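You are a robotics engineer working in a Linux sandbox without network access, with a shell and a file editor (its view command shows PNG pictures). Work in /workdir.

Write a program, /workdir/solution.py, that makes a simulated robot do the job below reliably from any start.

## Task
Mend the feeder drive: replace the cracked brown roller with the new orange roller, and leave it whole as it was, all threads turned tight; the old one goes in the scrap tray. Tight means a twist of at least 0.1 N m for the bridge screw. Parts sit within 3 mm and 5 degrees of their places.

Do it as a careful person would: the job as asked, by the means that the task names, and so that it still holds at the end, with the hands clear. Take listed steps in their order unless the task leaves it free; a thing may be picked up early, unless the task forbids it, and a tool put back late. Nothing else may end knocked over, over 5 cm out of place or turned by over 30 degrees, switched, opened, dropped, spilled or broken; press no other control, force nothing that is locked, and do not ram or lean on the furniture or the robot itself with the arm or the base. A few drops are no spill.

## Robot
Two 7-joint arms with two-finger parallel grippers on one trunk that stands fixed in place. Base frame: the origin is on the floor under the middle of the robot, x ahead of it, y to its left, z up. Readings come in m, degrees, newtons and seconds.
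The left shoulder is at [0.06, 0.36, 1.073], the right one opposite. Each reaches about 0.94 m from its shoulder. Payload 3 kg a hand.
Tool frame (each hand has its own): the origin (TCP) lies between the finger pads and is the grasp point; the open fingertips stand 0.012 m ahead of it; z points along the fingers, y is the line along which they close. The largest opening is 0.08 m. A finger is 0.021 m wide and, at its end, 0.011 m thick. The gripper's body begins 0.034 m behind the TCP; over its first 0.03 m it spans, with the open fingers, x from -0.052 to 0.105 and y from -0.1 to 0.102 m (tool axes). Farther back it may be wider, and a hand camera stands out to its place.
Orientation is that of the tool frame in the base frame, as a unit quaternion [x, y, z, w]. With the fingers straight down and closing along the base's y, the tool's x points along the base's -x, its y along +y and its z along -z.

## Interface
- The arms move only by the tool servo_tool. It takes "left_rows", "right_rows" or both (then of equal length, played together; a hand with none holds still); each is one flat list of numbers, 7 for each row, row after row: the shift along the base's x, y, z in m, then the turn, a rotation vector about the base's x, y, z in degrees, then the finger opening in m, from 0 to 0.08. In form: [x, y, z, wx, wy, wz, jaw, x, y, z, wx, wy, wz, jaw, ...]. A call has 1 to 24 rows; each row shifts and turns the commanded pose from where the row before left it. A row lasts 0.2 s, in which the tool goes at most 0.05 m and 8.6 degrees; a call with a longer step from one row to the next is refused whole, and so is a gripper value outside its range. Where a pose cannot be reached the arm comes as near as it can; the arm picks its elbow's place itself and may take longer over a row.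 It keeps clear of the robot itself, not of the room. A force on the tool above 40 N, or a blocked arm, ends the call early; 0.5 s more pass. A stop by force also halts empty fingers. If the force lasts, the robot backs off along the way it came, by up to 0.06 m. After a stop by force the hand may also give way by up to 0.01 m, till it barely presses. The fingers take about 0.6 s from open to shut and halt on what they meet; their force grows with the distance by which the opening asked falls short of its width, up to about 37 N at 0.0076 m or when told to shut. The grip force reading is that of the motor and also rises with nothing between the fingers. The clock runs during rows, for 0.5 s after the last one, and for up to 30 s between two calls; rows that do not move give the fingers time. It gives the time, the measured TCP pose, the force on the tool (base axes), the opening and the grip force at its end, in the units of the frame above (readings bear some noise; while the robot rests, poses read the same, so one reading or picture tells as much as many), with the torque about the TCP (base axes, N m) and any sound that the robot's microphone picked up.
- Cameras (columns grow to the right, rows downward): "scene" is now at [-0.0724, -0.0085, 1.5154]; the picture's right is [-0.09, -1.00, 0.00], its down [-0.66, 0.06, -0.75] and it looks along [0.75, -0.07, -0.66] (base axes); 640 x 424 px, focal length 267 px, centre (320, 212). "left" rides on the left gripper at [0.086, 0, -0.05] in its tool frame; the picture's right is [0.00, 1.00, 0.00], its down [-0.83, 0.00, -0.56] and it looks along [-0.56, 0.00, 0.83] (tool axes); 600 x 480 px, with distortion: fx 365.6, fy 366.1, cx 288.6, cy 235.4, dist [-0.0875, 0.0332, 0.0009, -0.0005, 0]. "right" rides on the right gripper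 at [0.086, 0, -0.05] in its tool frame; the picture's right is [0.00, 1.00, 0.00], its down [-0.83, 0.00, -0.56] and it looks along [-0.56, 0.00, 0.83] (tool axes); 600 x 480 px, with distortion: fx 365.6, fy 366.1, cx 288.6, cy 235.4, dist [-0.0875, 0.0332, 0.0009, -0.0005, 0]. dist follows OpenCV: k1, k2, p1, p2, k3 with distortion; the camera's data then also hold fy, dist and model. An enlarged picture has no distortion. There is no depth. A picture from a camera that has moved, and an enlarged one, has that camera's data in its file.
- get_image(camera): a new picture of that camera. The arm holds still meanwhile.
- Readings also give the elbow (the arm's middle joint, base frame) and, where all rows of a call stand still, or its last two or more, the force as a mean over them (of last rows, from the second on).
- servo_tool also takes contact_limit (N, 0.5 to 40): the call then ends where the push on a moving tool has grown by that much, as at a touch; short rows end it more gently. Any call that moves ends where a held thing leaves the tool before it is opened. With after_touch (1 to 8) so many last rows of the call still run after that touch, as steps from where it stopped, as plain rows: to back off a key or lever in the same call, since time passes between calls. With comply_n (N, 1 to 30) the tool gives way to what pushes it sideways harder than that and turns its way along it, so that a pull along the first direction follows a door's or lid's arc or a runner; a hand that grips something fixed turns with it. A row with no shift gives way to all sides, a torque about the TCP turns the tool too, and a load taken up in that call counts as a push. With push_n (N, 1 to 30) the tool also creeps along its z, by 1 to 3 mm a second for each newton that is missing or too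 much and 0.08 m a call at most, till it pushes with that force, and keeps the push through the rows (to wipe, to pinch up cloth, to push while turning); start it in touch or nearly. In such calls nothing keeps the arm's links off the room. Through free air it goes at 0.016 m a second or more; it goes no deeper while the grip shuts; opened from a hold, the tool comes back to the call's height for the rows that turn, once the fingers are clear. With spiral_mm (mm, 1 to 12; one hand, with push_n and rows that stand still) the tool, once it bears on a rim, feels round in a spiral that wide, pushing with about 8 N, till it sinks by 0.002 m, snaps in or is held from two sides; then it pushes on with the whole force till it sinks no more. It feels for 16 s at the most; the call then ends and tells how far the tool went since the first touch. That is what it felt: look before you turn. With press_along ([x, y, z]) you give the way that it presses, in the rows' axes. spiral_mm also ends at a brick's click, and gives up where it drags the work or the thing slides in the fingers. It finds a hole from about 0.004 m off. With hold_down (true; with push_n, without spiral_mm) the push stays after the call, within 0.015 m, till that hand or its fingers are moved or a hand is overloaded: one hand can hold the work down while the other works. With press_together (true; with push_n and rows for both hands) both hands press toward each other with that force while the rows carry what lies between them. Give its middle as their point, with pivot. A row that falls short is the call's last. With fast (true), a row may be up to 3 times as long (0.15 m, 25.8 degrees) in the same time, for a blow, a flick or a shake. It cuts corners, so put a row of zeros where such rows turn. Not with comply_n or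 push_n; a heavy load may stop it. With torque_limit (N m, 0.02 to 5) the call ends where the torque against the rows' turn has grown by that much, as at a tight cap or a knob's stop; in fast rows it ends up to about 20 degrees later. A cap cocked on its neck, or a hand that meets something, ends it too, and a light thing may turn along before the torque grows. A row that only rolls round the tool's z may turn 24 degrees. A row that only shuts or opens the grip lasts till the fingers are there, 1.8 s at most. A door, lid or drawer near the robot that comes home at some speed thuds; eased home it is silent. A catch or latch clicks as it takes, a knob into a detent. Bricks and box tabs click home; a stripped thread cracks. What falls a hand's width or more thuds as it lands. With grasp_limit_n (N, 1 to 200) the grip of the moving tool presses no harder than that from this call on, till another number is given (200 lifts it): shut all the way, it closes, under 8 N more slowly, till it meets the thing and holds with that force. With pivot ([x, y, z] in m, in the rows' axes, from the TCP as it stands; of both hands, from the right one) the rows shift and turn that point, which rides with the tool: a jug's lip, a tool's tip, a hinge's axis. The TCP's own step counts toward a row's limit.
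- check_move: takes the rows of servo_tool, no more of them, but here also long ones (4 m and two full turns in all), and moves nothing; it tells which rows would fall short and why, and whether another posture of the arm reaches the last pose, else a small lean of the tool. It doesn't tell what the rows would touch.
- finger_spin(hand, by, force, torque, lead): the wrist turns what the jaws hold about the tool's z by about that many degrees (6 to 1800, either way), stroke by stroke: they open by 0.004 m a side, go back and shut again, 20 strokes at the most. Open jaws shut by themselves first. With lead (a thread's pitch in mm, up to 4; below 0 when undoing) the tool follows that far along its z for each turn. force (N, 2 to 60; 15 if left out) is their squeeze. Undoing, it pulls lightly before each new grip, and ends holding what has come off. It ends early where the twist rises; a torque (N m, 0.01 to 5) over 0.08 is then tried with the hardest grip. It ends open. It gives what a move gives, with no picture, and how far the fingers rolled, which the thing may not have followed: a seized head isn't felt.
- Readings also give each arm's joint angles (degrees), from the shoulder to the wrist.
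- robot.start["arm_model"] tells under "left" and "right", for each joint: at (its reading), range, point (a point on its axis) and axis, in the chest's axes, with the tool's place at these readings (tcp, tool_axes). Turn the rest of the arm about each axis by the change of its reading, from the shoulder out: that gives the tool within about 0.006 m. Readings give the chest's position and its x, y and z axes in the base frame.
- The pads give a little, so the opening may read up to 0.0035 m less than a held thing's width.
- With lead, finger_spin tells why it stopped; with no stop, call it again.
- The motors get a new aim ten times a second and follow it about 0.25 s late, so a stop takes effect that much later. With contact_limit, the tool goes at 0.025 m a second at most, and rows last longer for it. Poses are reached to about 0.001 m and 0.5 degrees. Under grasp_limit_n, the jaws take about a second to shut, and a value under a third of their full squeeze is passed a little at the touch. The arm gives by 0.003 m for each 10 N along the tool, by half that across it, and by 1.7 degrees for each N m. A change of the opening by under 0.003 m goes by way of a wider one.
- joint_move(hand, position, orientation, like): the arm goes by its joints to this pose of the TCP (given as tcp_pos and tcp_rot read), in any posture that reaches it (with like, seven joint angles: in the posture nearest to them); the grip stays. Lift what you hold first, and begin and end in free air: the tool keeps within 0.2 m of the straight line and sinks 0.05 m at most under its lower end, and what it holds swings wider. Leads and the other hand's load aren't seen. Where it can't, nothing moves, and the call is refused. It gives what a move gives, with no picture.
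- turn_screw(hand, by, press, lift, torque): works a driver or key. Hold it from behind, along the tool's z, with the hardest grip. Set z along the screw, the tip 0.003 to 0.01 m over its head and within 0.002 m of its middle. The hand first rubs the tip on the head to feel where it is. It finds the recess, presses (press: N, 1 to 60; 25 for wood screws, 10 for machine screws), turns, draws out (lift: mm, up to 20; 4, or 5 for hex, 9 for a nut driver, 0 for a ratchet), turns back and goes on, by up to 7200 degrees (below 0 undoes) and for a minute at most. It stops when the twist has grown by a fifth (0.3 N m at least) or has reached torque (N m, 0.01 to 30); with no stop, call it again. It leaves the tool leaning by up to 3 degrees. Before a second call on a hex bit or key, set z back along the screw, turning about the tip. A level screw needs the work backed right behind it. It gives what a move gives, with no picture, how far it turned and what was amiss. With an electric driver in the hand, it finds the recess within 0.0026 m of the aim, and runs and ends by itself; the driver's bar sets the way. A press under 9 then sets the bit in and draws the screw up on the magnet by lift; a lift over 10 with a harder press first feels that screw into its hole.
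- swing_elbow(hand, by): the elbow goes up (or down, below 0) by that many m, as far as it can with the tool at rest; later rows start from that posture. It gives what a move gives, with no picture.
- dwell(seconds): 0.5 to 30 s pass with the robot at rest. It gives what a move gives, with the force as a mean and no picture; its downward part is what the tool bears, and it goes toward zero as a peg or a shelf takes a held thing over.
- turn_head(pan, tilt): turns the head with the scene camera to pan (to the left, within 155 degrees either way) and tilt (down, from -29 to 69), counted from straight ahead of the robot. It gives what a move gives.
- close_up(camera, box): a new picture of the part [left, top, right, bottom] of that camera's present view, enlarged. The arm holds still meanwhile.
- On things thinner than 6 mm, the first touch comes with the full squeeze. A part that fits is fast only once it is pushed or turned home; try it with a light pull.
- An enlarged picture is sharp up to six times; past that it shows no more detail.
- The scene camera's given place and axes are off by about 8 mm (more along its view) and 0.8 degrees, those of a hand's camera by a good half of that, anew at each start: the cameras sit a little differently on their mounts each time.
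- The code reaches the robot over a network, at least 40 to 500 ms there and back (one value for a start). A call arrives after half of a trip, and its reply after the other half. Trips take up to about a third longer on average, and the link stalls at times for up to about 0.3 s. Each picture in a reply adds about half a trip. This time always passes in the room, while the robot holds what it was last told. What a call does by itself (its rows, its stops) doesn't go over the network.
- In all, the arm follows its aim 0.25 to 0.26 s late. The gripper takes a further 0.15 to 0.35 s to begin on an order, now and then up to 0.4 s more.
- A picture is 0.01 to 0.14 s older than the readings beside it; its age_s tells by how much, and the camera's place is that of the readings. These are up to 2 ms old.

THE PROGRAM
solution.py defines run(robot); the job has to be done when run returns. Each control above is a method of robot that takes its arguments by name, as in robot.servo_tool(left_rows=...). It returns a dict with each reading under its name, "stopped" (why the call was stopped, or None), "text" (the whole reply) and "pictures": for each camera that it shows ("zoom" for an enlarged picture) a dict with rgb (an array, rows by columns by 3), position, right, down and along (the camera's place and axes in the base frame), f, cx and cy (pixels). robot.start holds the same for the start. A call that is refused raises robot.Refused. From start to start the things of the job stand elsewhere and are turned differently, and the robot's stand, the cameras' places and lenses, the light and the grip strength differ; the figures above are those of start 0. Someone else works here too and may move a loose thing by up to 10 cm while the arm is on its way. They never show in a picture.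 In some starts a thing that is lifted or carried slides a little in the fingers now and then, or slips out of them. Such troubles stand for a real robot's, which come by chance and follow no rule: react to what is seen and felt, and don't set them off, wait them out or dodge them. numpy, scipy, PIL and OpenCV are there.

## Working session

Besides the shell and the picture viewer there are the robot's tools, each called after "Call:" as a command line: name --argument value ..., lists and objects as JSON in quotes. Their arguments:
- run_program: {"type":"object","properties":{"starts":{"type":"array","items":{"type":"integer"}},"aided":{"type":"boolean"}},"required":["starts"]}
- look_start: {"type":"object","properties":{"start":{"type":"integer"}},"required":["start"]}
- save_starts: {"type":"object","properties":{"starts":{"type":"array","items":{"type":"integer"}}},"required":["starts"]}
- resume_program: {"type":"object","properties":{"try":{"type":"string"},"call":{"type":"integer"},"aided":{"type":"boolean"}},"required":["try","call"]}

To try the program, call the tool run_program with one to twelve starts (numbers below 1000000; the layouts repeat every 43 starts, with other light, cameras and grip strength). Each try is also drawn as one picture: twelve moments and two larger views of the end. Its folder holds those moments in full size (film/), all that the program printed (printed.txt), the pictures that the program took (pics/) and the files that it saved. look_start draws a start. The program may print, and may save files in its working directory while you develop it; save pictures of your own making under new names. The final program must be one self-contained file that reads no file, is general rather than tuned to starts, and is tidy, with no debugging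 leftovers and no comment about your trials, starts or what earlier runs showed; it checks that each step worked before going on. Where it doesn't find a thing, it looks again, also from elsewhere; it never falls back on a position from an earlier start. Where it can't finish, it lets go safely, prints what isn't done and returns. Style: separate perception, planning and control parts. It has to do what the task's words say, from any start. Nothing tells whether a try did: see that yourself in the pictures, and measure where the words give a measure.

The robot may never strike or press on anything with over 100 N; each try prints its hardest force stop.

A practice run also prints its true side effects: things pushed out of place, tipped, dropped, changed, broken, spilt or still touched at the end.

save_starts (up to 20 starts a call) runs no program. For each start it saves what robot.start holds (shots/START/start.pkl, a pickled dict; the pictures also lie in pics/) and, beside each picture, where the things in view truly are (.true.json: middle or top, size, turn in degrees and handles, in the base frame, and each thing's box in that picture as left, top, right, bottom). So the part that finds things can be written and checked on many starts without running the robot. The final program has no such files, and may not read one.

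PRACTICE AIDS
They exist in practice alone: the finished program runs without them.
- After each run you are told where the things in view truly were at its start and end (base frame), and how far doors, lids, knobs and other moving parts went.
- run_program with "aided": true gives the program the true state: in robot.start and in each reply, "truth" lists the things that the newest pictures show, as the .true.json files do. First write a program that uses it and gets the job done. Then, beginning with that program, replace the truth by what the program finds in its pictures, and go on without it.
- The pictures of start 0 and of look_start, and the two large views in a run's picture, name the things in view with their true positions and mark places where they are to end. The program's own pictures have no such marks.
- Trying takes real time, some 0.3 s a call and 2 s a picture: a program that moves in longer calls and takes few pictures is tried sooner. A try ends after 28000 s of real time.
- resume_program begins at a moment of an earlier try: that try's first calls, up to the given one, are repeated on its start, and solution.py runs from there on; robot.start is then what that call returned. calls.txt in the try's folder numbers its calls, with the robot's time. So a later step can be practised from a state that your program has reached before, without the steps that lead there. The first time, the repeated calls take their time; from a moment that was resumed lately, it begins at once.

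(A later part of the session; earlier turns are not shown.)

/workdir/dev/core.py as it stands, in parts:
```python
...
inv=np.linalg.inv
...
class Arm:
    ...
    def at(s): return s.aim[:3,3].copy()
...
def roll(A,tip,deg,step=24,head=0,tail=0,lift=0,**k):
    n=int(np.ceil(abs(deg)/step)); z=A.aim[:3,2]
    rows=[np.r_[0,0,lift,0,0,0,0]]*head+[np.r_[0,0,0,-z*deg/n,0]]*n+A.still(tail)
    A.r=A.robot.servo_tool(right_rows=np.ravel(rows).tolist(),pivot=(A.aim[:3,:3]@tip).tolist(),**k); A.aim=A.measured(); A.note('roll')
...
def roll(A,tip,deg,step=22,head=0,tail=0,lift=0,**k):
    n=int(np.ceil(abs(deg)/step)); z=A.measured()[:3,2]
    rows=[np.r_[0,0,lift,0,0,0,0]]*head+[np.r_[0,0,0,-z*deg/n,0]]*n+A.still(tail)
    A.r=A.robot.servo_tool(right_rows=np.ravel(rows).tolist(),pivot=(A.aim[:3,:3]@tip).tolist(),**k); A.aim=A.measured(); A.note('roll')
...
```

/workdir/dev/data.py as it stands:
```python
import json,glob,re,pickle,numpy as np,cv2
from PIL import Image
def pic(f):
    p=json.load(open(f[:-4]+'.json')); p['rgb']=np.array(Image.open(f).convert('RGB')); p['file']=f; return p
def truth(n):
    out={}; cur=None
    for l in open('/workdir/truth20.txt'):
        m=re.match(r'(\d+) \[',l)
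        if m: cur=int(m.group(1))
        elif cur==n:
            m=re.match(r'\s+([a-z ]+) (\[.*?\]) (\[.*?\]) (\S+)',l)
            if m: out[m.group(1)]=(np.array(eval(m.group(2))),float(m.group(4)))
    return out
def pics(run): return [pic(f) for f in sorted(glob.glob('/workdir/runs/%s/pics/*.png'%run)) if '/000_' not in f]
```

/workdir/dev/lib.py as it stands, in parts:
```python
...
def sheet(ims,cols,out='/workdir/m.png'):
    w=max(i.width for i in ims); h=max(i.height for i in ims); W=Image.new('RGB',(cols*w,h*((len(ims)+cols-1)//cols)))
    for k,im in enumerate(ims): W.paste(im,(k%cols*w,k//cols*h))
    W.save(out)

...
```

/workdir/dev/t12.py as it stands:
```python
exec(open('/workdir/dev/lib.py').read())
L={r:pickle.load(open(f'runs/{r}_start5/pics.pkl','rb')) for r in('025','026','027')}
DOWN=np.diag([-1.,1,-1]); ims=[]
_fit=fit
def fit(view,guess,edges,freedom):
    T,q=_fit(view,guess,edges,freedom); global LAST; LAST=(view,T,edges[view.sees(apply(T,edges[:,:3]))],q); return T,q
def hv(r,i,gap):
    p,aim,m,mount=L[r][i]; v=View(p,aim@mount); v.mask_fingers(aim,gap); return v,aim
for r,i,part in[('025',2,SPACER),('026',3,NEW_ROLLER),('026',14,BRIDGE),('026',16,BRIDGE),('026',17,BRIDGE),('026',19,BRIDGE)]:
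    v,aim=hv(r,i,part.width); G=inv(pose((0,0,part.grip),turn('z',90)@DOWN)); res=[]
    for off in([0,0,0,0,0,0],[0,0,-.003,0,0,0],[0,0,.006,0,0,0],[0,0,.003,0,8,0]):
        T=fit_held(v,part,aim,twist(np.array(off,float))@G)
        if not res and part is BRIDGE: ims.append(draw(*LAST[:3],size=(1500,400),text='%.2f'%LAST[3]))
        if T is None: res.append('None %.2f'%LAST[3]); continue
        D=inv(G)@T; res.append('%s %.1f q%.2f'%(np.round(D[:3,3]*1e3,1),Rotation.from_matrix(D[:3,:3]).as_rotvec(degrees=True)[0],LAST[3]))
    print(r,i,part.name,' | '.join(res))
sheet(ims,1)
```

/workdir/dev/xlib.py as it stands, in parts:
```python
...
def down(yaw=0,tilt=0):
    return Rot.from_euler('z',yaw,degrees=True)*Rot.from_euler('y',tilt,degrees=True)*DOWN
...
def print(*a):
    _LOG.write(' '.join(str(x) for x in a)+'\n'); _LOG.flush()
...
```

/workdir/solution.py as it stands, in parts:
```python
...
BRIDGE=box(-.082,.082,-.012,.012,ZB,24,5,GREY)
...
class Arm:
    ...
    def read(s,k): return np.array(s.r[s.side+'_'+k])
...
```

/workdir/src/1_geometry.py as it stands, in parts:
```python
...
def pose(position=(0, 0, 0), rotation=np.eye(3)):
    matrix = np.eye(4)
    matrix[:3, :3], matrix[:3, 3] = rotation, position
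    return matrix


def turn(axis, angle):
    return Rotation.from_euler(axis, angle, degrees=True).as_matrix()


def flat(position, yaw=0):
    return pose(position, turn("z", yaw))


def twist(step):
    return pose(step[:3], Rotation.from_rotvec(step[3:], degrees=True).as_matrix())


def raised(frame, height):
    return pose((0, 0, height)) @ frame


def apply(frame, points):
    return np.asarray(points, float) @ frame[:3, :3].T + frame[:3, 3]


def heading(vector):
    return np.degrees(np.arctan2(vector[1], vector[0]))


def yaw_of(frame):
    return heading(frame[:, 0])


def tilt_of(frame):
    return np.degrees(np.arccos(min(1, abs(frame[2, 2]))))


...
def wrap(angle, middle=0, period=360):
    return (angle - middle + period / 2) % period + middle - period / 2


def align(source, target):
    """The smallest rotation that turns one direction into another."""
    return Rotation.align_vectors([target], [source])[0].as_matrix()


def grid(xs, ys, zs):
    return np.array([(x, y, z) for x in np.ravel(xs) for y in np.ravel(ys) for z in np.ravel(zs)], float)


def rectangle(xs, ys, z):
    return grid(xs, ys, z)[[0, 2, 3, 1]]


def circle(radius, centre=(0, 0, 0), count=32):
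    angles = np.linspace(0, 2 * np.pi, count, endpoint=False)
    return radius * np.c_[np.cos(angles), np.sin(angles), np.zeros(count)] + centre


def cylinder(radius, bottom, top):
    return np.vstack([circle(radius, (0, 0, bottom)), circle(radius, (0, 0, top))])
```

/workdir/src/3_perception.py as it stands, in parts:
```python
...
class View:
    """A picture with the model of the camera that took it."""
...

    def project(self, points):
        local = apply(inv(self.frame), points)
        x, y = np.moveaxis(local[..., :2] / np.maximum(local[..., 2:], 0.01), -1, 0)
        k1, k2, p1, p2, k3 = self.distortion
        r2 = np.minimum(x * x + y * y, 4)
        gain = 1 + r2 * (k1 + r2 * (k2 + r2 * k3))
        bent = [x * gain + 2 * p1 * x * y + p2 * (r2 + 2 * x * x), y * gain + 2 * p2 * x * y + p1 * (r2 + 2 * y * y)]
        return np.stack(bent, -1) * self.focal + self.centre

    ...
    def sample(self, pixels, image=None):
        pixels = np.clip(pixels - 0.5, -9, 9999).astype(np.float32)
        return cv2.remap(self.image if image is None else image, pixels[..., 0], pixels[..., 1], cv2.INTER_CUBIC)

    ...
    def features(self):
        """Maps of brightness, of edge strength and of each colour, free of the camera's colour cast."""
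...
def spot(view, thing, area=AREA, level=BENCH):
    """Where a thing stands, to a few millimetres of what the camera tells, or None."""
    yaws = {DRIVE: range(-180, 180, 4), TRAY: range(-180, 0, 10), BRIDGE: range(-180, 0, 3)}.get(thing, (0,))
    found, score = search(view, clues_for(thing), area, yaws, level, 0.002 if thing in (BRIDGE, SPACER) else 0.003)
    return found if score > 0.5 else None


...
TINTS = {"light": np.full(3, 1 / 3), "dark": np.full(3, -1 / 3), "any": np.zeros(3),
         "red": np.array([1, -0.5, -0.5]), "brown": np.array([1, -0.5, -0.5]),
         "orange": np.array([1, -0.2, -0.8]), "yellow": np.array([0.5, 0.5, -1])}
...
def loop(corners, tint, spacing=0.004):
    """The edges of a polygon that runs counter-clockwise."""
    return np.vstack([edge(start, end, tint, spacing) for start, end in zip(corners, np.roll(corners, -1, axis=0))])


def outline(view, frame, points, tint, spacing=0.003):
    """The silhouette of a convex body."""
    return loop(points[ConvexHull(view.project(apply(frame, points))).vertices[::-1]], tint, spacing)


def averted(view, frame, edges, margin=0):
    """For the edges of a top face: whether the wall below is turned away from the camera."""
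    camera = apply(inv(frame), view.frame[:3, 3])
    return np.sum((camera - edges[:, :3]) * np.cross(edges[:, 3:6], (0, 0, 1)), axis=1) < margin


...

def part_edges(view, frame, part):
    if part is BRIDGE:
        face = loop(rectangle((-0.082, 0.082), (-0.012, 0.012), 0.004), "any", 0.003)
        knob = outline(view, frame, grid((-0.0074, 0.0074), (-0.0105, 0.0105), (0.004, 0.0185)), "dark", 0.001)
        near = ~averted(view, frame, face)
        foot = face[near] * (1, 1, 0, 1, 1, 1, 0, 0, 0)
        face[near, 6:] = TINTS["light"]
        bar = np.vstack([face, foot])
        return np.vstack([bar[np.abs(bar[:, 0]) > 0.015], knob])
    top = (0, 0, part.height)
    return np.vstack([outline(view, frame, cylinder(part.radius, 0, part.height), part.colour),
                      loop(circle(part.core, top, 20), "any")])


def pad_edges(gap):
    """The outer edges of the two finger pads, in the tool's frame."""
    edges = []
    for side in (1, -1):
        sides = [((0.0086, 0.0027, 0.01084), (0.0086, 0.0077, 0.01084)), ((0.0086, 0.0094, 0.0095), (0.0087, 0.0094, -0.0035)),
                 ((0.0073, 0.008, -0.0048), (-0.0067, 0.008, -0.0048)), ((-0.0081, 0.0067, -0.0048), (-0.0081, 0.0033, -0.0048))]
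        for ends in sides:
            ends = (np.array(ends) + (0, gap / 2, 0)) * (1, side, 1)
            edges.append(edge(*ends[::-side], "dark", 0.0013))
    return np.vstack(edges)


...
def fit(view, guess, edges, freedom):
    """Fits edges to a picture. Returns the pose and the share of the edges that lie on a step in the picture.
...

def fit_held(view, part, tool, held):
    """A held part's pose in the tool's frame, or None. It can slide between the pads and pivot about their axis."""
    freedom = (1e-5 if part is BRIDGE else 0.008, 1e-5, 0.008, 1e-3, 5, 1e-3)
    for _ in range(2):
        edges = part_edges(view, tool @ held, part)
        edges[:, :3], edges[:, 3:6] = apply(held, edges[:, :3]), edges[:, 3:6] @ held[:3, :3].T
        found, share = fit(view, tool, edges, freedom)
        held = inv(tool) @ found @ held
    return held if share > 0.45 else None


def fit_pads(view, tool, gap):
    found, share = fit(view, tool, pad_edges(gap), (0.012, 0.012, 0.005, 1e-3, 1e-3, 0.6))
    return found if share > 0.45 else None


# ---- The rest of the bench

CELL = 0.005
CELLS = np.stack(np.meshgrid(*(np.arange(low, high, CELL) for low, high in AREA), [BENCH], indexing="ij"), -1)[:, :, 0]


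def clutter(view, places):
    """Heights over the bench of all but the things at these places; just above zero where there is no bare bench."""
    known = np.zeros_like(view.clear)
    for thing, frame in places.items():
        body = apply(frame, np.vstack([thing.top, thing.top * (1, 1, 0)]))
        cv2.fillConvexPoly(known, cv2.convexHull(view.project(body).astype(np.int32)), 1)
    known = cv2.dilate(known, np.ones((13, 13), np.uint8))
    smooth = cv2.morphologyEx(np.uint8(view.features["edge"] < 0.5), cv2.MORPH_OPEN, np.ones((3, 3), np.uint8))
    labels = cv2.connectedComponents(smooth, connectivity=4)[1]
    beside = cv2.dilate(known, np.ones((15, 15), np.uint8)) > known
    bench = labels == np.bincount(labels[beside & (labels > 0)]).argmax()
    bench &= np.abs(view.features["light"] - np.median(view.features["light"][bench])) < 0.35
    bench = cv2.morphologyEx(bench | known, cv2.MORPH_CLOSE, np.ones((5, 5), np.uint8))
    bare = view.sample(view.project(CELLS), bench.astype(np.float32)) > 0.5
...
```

View /workdir/m.png

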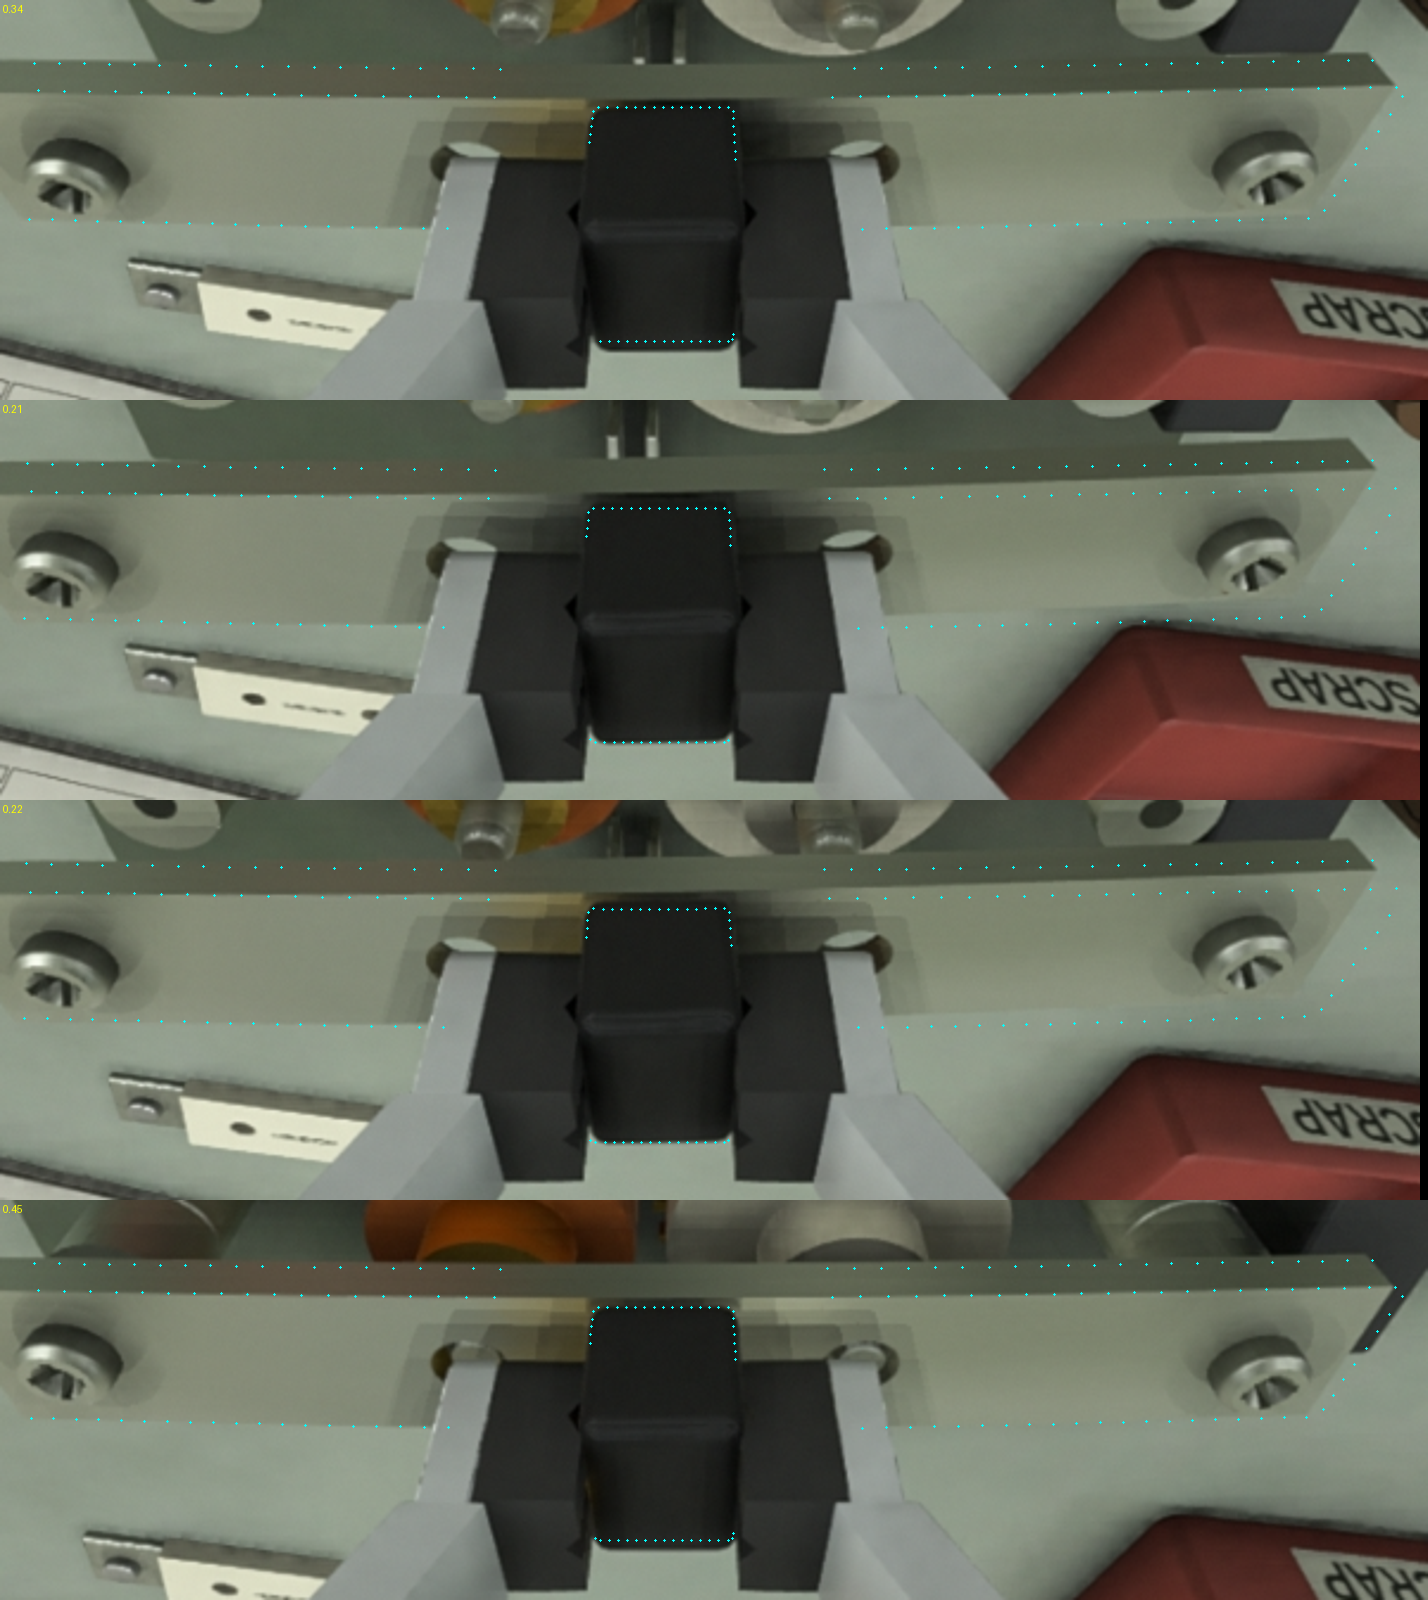

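```bash
cd /workdir && python3 - <<'EOF'
s=open('src/3_perception.py').read()
s=s.replace("(1e-5 if part is BRIDGE else 0.008, 1e-5, 0.008, 1e-3, 5, 1e-3)","(2e-4, 3e-4, 0.008, 0.3, 2, 0.7) if part is BRIDGE else (0.008, 1e-5, 0.008, 1e-3, 5, 1e-3)")
s=s.replace("(0.004, 0.0185)","(0.004, 0.019)")
open('src/3_perception.py','w').write(s)
s=open('dev/t12.py').read()
s=s.replace("'%s %.1f q%.2f'","'%s %s q%.2f'").replace("as_rotvec(degrees=True)[0]","as_rotvec(degrees=True).round(1)")
open('dev/t12.py','w').write(s)
EOF
python3 dev/t12.py; cat runs/027_start5/log.txt | cut -c1-260 | tail -42; tail -30 runs/027_start5/solution.py
```

```text
025 2 spacer [-0.   1.2 -1.2] [0.1 0.  0. ] q1.00 | [-0.   1.2 -1.2] [0.1 0.  0. ] q1.00 | [-0.   1.2 -1.2] [0.1 0.  0. ] q1.00 | [-0.   1.2 -1.2] [0.1 0.  0. ] q1.00
026 3 new roller [ 0.   0.5 -1.1] [-0.2 -0.   0. ] q0.98 | [ 0.   0.5 -1.1] [-0.2 -0.   0. ] q0.98 | [ 0.   0.5 -1.1] [-0.2 -0.   0. ] q0.98 | [ 0.   0.5 -1.1] [-0.2 -0.   0. ] q0.98
026 14 bridge [ 0.1  0.9 -0.1] [ 0.1 -0.5 -0.3] q0.51 | [ 0.1  0.9 -0.1] [ 0.1 -0.4 -0.2] q0.51 | [ 0.1 -1.5  1.7] [-1.1 -0.2  0. ] q0.49 | None 0.38
026 16 bridge [ 0.5 -0.   0.4] [-0.4 -1.7 -0.7] q0.50 | [0.5 0.4 0.1] [-0.1 -1.6 -0.5] q0.48 | None 0.28 | None 0.30
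026 17 bridge [ 0.2 -1.4  1.4] [-1.1 -1.2 -0.1] q0.50 | [0.2 0.3 0.1] [-0.3 -1.7 -0.6] q0.53 | [0.2 0.2 0.2] [-0.4 -1.7 -0.7] q0.53 | None 0.39
026 19 bridge [-0.3  0.7 -0.4] [-0.2 -0.6 -0.7] q0.52 | [ 0.4  0.4 -0.2] [-0.2 -0.4 -0.4] q0.53 | [-0.3  0.7 -0.4] [-0.2 -0.6 -0.7] q0.52 | [-0.1 -4.7  0.9] [-12.3  -0.3  -0.4] q0.52
r go t=436.2 [ 648.8 -149.4  999.7] ang [0.  0.  0.2] F [ 0.5 -0.3 -0.1] M [0.   0.03 0.  ] gap 0.0599 0.0 stops so far: 4, the hardest at 40 N
r go t=438.6 [ 783.8 -303.  1002.4] ang [0.  0.  0.1] F [-0.7  0.  -0.2] M [ 0.01 -0.01  0.  ] gap 0.0599 0.1 stops so far: 4, the hardest at 40 N
r go t=440.2 [ 783.2 -302.4  963.6] ang [0.  0.  0.2] F [ 0.6 -0.3 -0.2] M [-0.02  0.   -0.01] gap 0.0599 0.0 stops so far: 4, the hardest at 40 N
r go t=442.0 [ 782.2 -303.4  924.5] ang [0.  0.  0.1] F [-1.1 -0.7 -0.1] M [ 0.02 -0.02  0.03] gap 0.0599 0.1 stops so far: 4, the hardest at 40 N
r grip t=443.6 [ 782.2 -303.4  924.5] ang [0.  0.  0.1] F [0.1 0.5 1.2] M [-0.01  0.02  0.03] gap 0.0284 38.6 stops so far: 4, the hardest at 40 N
r go t=445.8 [ 783.  -301.9 1012.6] ang [0.  0.  0.1] F [-0.7  0.3 -1.1] M [ 0.01  0.01 -0.05] gap 0.0284 38.9 stops so far: 4, the hardest at 40 N
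r go t=447.8 [ 651.  -299.3  998.8] ang [0.  0.  0.1] F [ 0.3  0.5 -0.8] M [-0.02 -0.01 -0.03] gap 0.0284 38.8 stops so far: 4, the hardest at 40 N
r go t=449.4 [ 650.7 -299.   929.8] ang [0.  0.  0.1] F [-0.6  0.1 -0.8] M [ 0.01 -0.01  0.  ] gap 0.0284 38.8 stops so far: 4, the hardest at 40 N
   tip px [304.1175 228.0879] 76.6785 4.56069436644845
r touch t=451.6 [ 649.8 -300.8  920.3] ang [0.  0.  0.1] F [-0.3  0.4  0.5] M [-0.05  0.01 -0.02] gap 0.0284 39.4 stops so far: 4, the hardest at 40 N | stopped in row 7 (right hand): the force on the tool changed by as much as was asked
r go t=453.4 [ 650.4 -301.2 1010.2] ang [0.  0.  0.1] F [ 0.1  0.  -0.6] M [ 0.02 -0.04  0.  ] gap 0.0284 38.3 stops so far: 4, the hardest at 40 N
tip [  3.8077   0.9075 180.3   ]
r go t=456.0 [ 662.7  -40.5 1005.1] ang [ 0.9 -0.3  0.3] F [-0.4  0.3 -1.3] M [0.03 0.01 0.01] gap 0.0284 38.8 stops so far: 4, the hardest at 40 N
r go t=457.8 [661.8 -39.8 982.3] ang [ 1.1  0.2 19.9] F [-0.5  0.1 -1.1] M [0.   0.01 0.01] gap 0.0284 38.8 stops so far: 4, the hardest at 40 N
   drive [648.47  28.17 742.03] -79.66 0.74
r go t=459.5 [660.8 -41.1 978.8] ang [ 1.   0.2 20. ] F [-0.1  0.4 -1.3] M [ 0.   -0.04  0.  ] gap 0.0284 38.7 stops so far: 4, the hardest at 40 N
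B [[0.17946523122120717, 0.983764316685007, 0.0, 0.6484731120166106], [-0.983764316685007, 0.17946523122120717, -0.0, 0.028167207832891592], [-0.0, 0.0, 1.0, 0.7420259359418364], [0.0, 0.0, 0.0, 1.0]] [0.0038076927182296993, 0.0009074775567031539, 0.1803000000
r press t=461.1 [661.1 -40.3 974.1] ang [ 1.   0.3 19.9] F [-0.8 -0.4  9.5] M [0.13 0.17 0.  ] gap 0.0284 38.7 stops so far: 4, the hardest at 40 N
r t t=462.1 [660.9 -40.  974. ] ang [ 1.1  0.1 12.5] F [-0.9  0.5 10.1] M [0.08 0.15 0.02] gap 0.0284 39.0 stops so far: 4, the hardest at 40 N
     [(-79.0, 0.767), (-144.0, 0.79), (-43.0, 0.79)]
r t t=463.2 [660.6 -40.5 974. ] ang [1.1 0.  4.2] F [0.1 0.  9.6] M [-0.03  0.04  0.  ] gap 0.0284 39.0 stops so far: 4, the hardest at 40 N
     [(-79.0, 0.767), (-144.0, 0.79), (-43.0, 0.79)]
r t t=464.2 [660.9 -40.8 973.9] ang [ 0.9 -0.  -3.8] F [-0.2  0.   9.2] M [-0.01  0.2   0.  ] gap 0.0284 39.0 stops so far: 4, the hardest at 40 N
     [(-79.0, 0.767), (-144.0, 0.79), (-43.0, 0.79)]
r t t=465.2 [661.3 -40.1 973.9] ang [  0.9  -0.3 -11.6] F [-1.4 -0.9  9.3] M [-0.04  0.2   0.  ] gap 0.0284 38.7 stops so far: 4, the hardest at 40 N
     [(-79.0, 0.767), (-144.0, 0.79), (-43.0, 0.79)]
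r t t=466.2 [661.  -40.6 974. ] ang [  1.   -0.4 -19.5] F [-0.8 -0.2  8.3] M [-0.01  0.16 -0.01] gap 0.0284 39.0 stops so far: 4, the hardest at 40 N
     [(-79.0, 0.767), (-144.0, 0.79), (-43.0, 0.79)]
r t t=467.2 [661.3 -40.4 974. ] ang [  0.7  -0.6 -27.7] F [-0.7 -0.7  8.1] M [-0.17  0.11  0.02] gap 0.0284 38.9 stops so far: 4, the hardest at 40 N
     [(-79.0, 0.767), (-144.0, 0.79), (-43.0, 0.79)]
r t t=468.2 [660.9 -40.5 974.1] ang [  0.7  -0.6 -35.6] F [-1.7  0.5 10.9] M [-0.05  0.3  -0.02] gap 0.0284 39.0 stops so far: 4, the hardest at 40 N
     [(-79.0, 0.767), (-144.0, 0.79), (-43.0, 0.79)]
r t t=469.2 [661.1 -40.5 973.9] ang [  0.5  -0.8 -43.4] F [-1.  -0.3  7.4] M [-0.02  0.13  0.02] gap 0.0284 39.2 stops so far: 4, the hardest at 40 N
     [(-79.0, 0.767), (-144.0, 0.79), (-43.0, 0.79)]
r t t=470.2 [661.6 -40.6 972.6] ang [  0.6  -0.9 -51.6] F [ 0.3 -1.2  8.9] M [0.   0.05 0.01] gap 0.0284 38.8 stops so far: 4, the hardest at 40 N
     [(-79.0, 0.767), (-144.0, 0.79), (-45.0, 0.79)]
r t t=471.3 [661.8 -40.5 972.6] ang [  0.3  -0.9 -59.7] F [-0.3  0.2  7.9] M [0.   0.2  0.01] gap 0.0284 38.7 stops so far: 4, the hardest at 40 N
     [(-79.0, 0.767), (-144.0, 0.79), (-53.0, 0.79)]
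r t t=472.3 [661.5 -40.7 972.6] ang [  0.1  -1.  -67.6] F [ 0.5 -0.4  7.7] M [ 0.01  0.11 -0.01] gap 0.0284 38.6 stops so far: 4, the hardest at 40 N
     [(-79.0, 0.767), (-144.0, 0.79), (-61.0, 0.789)]
r t t=473.3 [661.8 -40.3 972.5] ang [ -0.1  -1.1 -75.7] F [-0.9  0.   7.9] M [-0.08  0.14  0.01] gap 0.0284 38.5 stops so far: 4, the hardest at 40 N
     [(-79.0, 0.767), (-144.0, 0.79), (-68.0, 0.789)]
def inview(v,E,T):
    uv=v.proj(apply(T,E[:,:3])); H,W=v.img.shape[:2]; return E[(uv[:,0]>8)&(uv[:,0]<W-8)&(uv[:,1]>8)&(uv[:,1]<H-8)]
def drive(A,B,bridge=True):
    A.aim[:3,:3]=A.measured()[:3,:3]
    v=A.look(); E=inview(v,drive_edges(v,B,bridge),B); T,q=fit(v,E,coarse_shift(v,E,B),LEVEL,(8,5,3,2,2)); log('   drive',np.round(T[:3,3]*1e3,2),round(yaw_of(T),2),round(q,2)); return level(T)
def finger_in(A,B,u,S=290):
    A.go(hand_pose(apply(B,[u,0,.095]),0),jaw=.019); B=drive(A,B)
    lo=A.read('joint angles')[6]-119+18; spin(A,lo+S); A.aim=A.measured()
    A.go(hand_pose(apply(B,[u,0,.0655]),lo+S),step=.01)
    for i in range(6):
        A.grip(0); A.play([np.r_[0,0,-.0005,0,0,0,0]]+[np.r_[0,0,-.0008/13,0,0,-S/13,0]]*13,'in',torque_limit=.15); log('    ',yaws(A))
        A.grip(.019)
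        back=(lo+S-hyaw(A))%360
        if i<5: spin(A,back,.0013)
    A.by([0,0,.035],hold=0); spin(A,-hyaw(A) if back>200 else -lo-S+back); return B
def run(robot):
    R=Arm(robot,'right'); R.mount=twist(np.array([0.083365, 0.002824, -0.04578, -0.463293, -0.466174, 1.523359]))
    B=pose([.6455,.027,.74],turn('z',-77.5)); Y=yaw_of(B)
    for u in(-.07,.07): B=finger_in(R,B,u)
    sd=np.array([.783,-.302,.903])
    R.go(hand_pose([.65,-.15,1.0]),jaw=.06)
    R.go(hand_pose(sd+[0,0,.1])); R.look(); R.go(hand_pose(sd+[0,0,.06])); R.look(); R.go(hand_pose(sd+[0,0,.021]),step=.02); R.look(); R.grip(0); home=R.aim.copy(); R.by([0,0,.09],step=.02)
    tip=measure_tip(R,[.65,-.3],.74)
    u=.07
    tip_to(R,tip,apply(B,[u,0,.085]),0); tip_to(R,tip,apply(B,[u,0,.06]),20); B=drive(R,B); tip_to(R,tip,apply(B,[u,0,.057]),20)
    log('B',repr(B.tolist()),repr(tip.tolist()))
    R.play(R.still(5),'press',push_n=10)
    for i in range(12):
        R.play([np.r_[0,0,0,0,0,-8,0]]+R.still(1),'t',push_n=10); log('    ',yaws(R))
    pickle.dump(R.pics,open('pics.pkl','wb'))
```

```bash
cd /workdir && python3 - <<'EOF'
s=open('src/3_perception.py').read()
a=s.index("def part_edges"); b=s.index("def pad_edges")
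s=s[:a]+'''def knob_edges(view, frame):
    return outline(view, frame, grid((-0.0074, 0.0074), (-0.0105, 0.0105), (0.004, 0.019)), "dark", 0.001)


def part_edges(view, frame, part):
    if part is not BRIDGE:
        return np.vstack([outline(view, frame, cylinder(part.radius, 0, part.height), part.colour),
                          loop(circle(part.core, (0, 0, part.height), 20), "any")])
    face = loop(rectangle((-0.082, 0.082), (-0.012, 0.012), 0.004), "any", 0.003)
    face[~averted(view, frame, face), 6:] = TINTS["light"]
    return np.vstack([face[np.abs(face[:, 0]) > 0.015], knob_edges(view, frame)])


'''+s[b:]
a=s.index("def fit_held"); b=s.index("def fit_pads")
s=s[:a]+'''def fit_held(view, part, tool, held):
    """A held part's pose in the tool's frame, or None. Of the bridge only the knob shows well, and so only its height."""
    freedom = (1e-5, 3e-4, 0.008, 1e-3, 1e-3, 1e-3) if part is BRIDGE else (0.008, 1e-5, 0.008, 1e-3, 5, 1e-3)
    for _ in range(2):
        edges = knob_edges(view, tool @ held) if part is BRIDGE else part_edges(view, tool @ held, part)
        edges[:, :3], edges[:, 3:6] = apply(held, edges[:, :3]), edges[:, 3:6] @ held[:3, :3].T
        found, share = fit(view, tool, edges, freedom)
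        held = inv(tool) @ found @ held
    return held if share > 0.3 else None


def fit_cap(view, guess):
    """Where the standing screwdriver's yellow cap is, or None."""
    cap = np.vstack([cylinder(0.0148, 0.183, 0.203), circle(0.011, (0, 0, DRIVER_TOP))])
    found, share = fit(view, guess, outline(view, guess, cap, "yellow"), (0.006, 0.006, 1e-5, 1e-3, 1e-3, 1e-3))
    return found if share > 0.2 else None


def tip_pixel(view, guess):
    """The pixel of the held screwdriver's dark tip, which shows over bare bench at the top of its shaft, or None."""
    millimetre = 0.001 * view.focal[0] / apply(inv(view.frame), guess)[2]
    light = view.features["light"]
    blurred, apart = cv2.blur(light, (int(3 * millimetre),) * 2), int(6 * millimetre)
    beside = np.min([np.roll(blurred, shift, axis) for shift, axis in ((apart, 1), (-apart, 1), (apart, 0))], axis=0)
    darker = (beside - blurred)[apart:-apart, apart:-apart]
    row, column = np.unravel_index(darker.argmax(), darker.shape)
    tip = light[row:row + 2 * apart, column:column + 2 * apart] < blurred[row + apart, column + apart] + darker.max() / 2
    top = np.argmax(tip.sum(axis=1) > 2.5 * millimetre)
    columns = np.nonzero(tip[top + int(1.5 * millimetre):top + int(4 * millimetre)])[1]
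    if darker.max() < 0.3 or not columns.size:
        return None
    return np.array([column + columns.mean() + 0.5, row + top - 0.2 * millimetre])


'''+s[b:]
s=s.replace('''    def project(self, points):''','''    def mask_things(self, places):
        self.clear &= 1 - silhouettes(self, places)

    def project(self, points):''') if False else s
open('src/3_perception.py','w').write(s)
EOF
cat > src/4_planning.py <<'EOF'
# ======================================================================================================================
# Planning
# ======================================================================================================================

DOWN = np.diag([-1.0, 1, -1])
SHOULDERS = {"left": np.array([0.06, 0.36]), "right": np.array([0.06, -0.36])}
HANDEDNESS = {"left": -1, "right": 1}
REACH, WRIST = 0.76, 0.21  # how far an upright hand gets from its shoulder; from the grasp point to the wrist


def upright(position, yaw):
    return pose(position, turn("z", yaw) @ DOWN)


def hand_yaw(side, tool):
    """The hand's turn about the vertical, counted through the range that its wrist can roll."""
    return wrap(heading(tool[:2, 1]) - 90, 80 * HANDEDNESS[side])


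def grasp_of(part):
    """The tool's pose in the frame of a part that it holds."""
    return upright((0, 0, part.grip), 90)


def overreach(side, points):
    return norm(np.asarray(points)[..., :2] - SHOULDERS[side], axis=-1) - REACH


def leaned(side, tool):
    """The pose, tipped about the fingers' closing line as far as it takes to bring the wrist within reach."""
    for angle in sorted(range(-24, 25, 3), key=abs):
        tipped = tool @ pose(rotation=turn("y", angle))
        if overreach(side, apply(tipped, (0, 0, -WRIST))) < 0.005:
            return tipped
    return None


def glide(side, start, end, step):
    """Poses from one to another, each within a row's travel of the one before."""
    yaws = np.array([hand_yaw(side, tool) for tool in (start, end)])
    leans = np.array([Rotation.from_matrix(turn("z", -yaw) @ tool[:3, :3] @ DOWN).as_rotvec(degrees=True)
                      for yaw, tool in zip(yaws, (start, end))])
    count = int(max(norm(end[:3, 3] - start[:3, 3]) / step, (np.ptp(yaws) + norm(leans[1] - leans[0])) / 8.2)) + 1
    return [flat(weights @ [start[:3, 3], end[:3, 3]], weights @ yaws) @ twist(np.r_[0, 0, 0, weights @ leans]) @ pose(rotation=DOWN)
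            for weights in np.linspace((1, 0), (0, 1), count + 1)[1:]]


def at_height(tool, z):
    return raised(tool, z - tool[2, 3])


def axis_upright(tip, point, yaw):
    """The tool's pose that stands a held screwdriver upright with its tip on a point."""
    rotation = turn("z", yaw) @ DOWN @ align(tip, (0, 0, 1))
    return pose(point - rotation @ tip, rotation)


# A shape is a list of discs (x, y, z, radius) that cover a body from below.

def hand_shape(jaw):
    fingers = [(0, side * (jaw / 2 + out), z, radius) for side in (1, -1)
               for out, z, radius in ((0.005, 0.012, 0.012), (0.015, -0.012, 0.015))]
    return fingers + [(x, y, -0.034, radius) for x, y, radius in
                      ((0, 0, 0.052), (0, 0.065, 0.042), (0, -0.065, 0.042), (0.075, 0, 0.035))]


def footprint(thing, frame=np.eye(4)):
    length, width = thing.top[:, :2].max(axis=0)
    radius = min(width, 0.02)
    spots = grid(*(np.linspace(radius - half, half - radius, int(2 * (half - radius) / radius + 0.99) + 1)
                   for half in (length, width)), 0)
    return [(*point, radius) for point in apply(frame, spots)]


def cells_of(points):
    cells = np.rint((points[:, :2] - CELLS[0, 0, :2]) / CELL).astype(int)
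    return tuple(np.clip(cells, 0, np.array(CELLS.shape[:2]) - 1).T)


class Layout:
    """Where the things stand, and the room that this leaves."""

    def __init__(self):
        self.places = {}
        self.clutter = np.zeros(CELLS.shape[:2])

    def room(self, shape, frames, without=()):
        """For each pose of a shape, the least sideways gap to anything that stands as high."""
        heights, frames, gaps, distances = self.clutter.copy(), np.array(frames), [], {}
        for thing, frame in self.places.items():
            if thing not in without:
                points = apply(frame, thing.top)
                np.maximum.at(heights, cells_of(points), points[:, 2] - frame[2, 3])
        for *centre, radius in shape:
            points = frames[:, :3, :3] @ centre + frames[:, :3, 3]
            level = max(0, round(points[:, 2].min() - BENCH - 0.006, 3))
            if level not in distances:
                free = heights <= level
                distances[level] = np.ones(free.shape) if free.all() else distance_transform_edt(free, sampling=CELL)
            gaps.append(distances[level][cells_of(points)] - radius)
        return np.min(gaps, axis=0)

    def route(self, side, shape, start, end):
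        """The corners of a way to a pose: up, across just high enough to clear everything, and down."""
        for z in max(start[2, 3], end[2, 3]) + np.arange(0, 0.3, 0.015):
            corners = [at_height(start, z), at_height(end, z)]
            if self.room(shape, corners[:1] + glide(side, *corners, 0.01)).min() > 0.012:
                break
        return corners + [end]

    def roomiest(self, side, tools, jaw, without=()):
        """Of hand poses in order of liking, the first with room to spare or else the roomiest, leaned to be in reach."""
        tools = [tool for tool in (leaned(side, tool) for tool in tools) if tool is not None]
        if not tools:
            return None
        room = np.array([self.room(hand_shape(jaw), [tool], without)[0] for tool in tools])
        return tools[np.argmax(np.minimum(room, 0.02) - 2e-4 * np.array([tilt_of(tool) for tool in tools]))]

    def grasp(self, side, thing, height, jaw):
        """A hand pose at some height over a thing: along the bridge, or turned any way over another thing."""
        place = self.places[thing]
        yaws = yaw_of(place) + np.array([90, 270]) if thing is BRIDGE else np.arange(0, 360, 15)
        yaws = wrap(yaws * HANDEDNESS[side], 70)
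        yaws = sorted(yaws[(yaws > -70) & (yaws < 200)], key=lambda yaw: abs(yaw - 10))
        tools = [upright(apply(place, (0, 0, height)), yaw * HANDEDNESS[side]) for yaw in yaws]
        return self.roomiest(side, tools, jaw, [thing])

    def free_spot(self, shape, height, near, yaws, sides=("right",)):
        """An upright hand pose at some height, close to a point, with room for its shape and within the arms' reach."""
        points = CELLS[::3, ::3].reshape(-1, 3)
        points = points[np.all([overreach(side, points) < -0.02 for side in sides], axis=0)]
        tools = np.array([upright((0, 0, height), yaw) for yaw in yaws]).repeat(len(points), axis=0)
        tools[:, :3, 3] += np.tile(points, (len(yaws), 1))
        room = self.room(shape, tools)
        best = np.argmax(8 * np.minimum(room, 0.035) - norm(tools[:, :2, 3] - near[:2], axis=1))
        return tools[best] if room[best] > 0.005 else None

    def work_place(self):
        """The nearest place for the drive where the right hand can reach both screws and spin round them."""
        shifts = grid(*[np.arange(-0.14, 0.141, 0.01)] * 2, 0)
        drives = np.array([pose(shift) @ self.places[DRIVE] for shift in shifts])
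        screws = drives[:, None, :3, :] @ np.array([(u, 0, 0, 1) for u in SCREWS])[:, :, None]
        spare = -overreach("right", screws[..., 0]).max(axis=1) + 0.015
        spin = self.room([(u, 0, BRIDGE_TOP + 0.046, 0.11) for u in SCREWS], drives, [DRIVE]) + 0.002
        ways = [[pose(shift * share) @ self.places[DRIVE] for shift in shifts] for share in np.linspace(0, 1, 8)]
        slide = np.array([self.room(footprint(DRIVE), way, [DRIVE]) for way in ways])
        slide = 0.015 + np.minimum(slide - np.minimum(slide[0], 0.015), 0).min(axis=0)
        return drives[np.argmax(20 * np.minimum(np.min([spare, spin, slide], axis=0), 0.015) - norm(shifts, axis=1))]


EOF
cat > dev/t13.py <<'EOF'
exec(open('/workdir/dev/lib.py').read())
import time
ims=[]
N={DRIVE:'feeder drive base',TRAY:'scrap tray',DRIVER:'cross screwdriver',NEW_ROLLER:'new orange roller'}
for n in range(10):
    v=View(data.pics('029_start%d'%n)[1]); T=data.truth(n); d=spot(v,DRIVE); v.frame[:2,3]+=T[N[DRIVE]][0][:2]-d[:2,3]
    L=Layout(); L.places={t:spot(v,t) for t in N}; L.clutter=clutter(v,L.places); t0=time.time()
    home=L.places[DRIVE]; W=L.work_place(); L.places[DRIVE]=W; out=[n,(W-home)[:2,3].round(3),'over %.3f'%overreach('right',apply(W,[(.07,0,0),(-.07,0,0)])).max(),'spin %.3f'%L.room([(u,0,.097,.11) for u in SCREWS],[W],[DRIVE])[0]]
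    Y=yaw_of(W)
    for part,sides in((BRIDGE,('right',)),(SPACER,('right',)),(OLD_ROLLER,('right','left'))):
        G=grasp_of(part); t=L.free_spot(hand_shape(part.jaw)+footprint(part,inv(G)),part.grip,W[:3,3],Y+90+np.array([0,30,-30,60,90]),sides); L.places[part]=t@inv(G); out.append(t[:2,3])
    for side,th,h,j in(('left',OLD_ROLLER,.017,.056),('left',TRAY,.02,.046),('right',NEW_ROLLER,.017,.056),('right',BRIDGE,.02,.04),('right',DRIVER,.183,.06)):
        g=L.grasp(side,th,h,j); out.append('%s %d/%d'%(th.name[:3],hand_yaw(side,g),tilt_of(g)))
    print(*out,'%.1fs'%(time.time()-t0))
    o=np.clip(v.sample(v.project(CELLS)),0,255); o[L.clutter>.2,0]=255; o[(L.clutter>.01)&(L.clutter<.2),1]=255
    for k,(th,f) in enumerate(L.places.items()):
        c=cells_of(apply(f,th.top)); o[c]=o[c]*.5+np.array([(0,0,120),(120,0,0),(120,120,0),(120,60,0),(120,120,120),(120,120,0),(60,0,0)][k])
    ims.append(Image.fromarray(o[:100][::-1,::-1].astype(np.uint8)).resize((228*3,100*3)))
sheet(ims,3)
EOF
python3 dev/t13.py
```

```text
0 [-0.08  0.01] over -0.001 spin 0.022 [ 0.675 -0.275] [0.645 0.04 ] [ 0.66  -0.005] cra -120/0 scr -15/6 new 30/0 bri 24/0 scr 15/0 0.5s
1 [-0.02 -0.09] over 0.001 spin 0.062 [0.69  0.025] [ 0.705 -0.335] [0.645 0.085] cra -15/0 scr 0/12 new 135/0 bri -50/0 scr 15/3 0.5s
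2 [-0.03 -0.02] over -0.003 spin 0.111 [ 0.585 -0.005] [ 0.615 -0.155] [0.585 0.16 ] cra -15/0 scr -15/0 new 15/0 bri 10/0 scr 15/0 0.5sTraceback (most recent call last):
  File "/workdir/dev/t13.py", line 11, in <module>
    G=grasp_of(part); t=L.free_spot(hand_shape(part.jaw)+footprint(part,inv(G)),part.grip,W[:3,3],Y+90+np.array([0,30,-30,60,90]),sides); L.places[part]=t@inv(G); out.append(t[:2,3])
                                                                                                                                                         ~^~~~~~~
ValueError: matmul: Input operand 0 does not have enough dimensions (has 0, gufunc core with signature (n?,k),(k,m?)->(n?,m?) requires 1)
```

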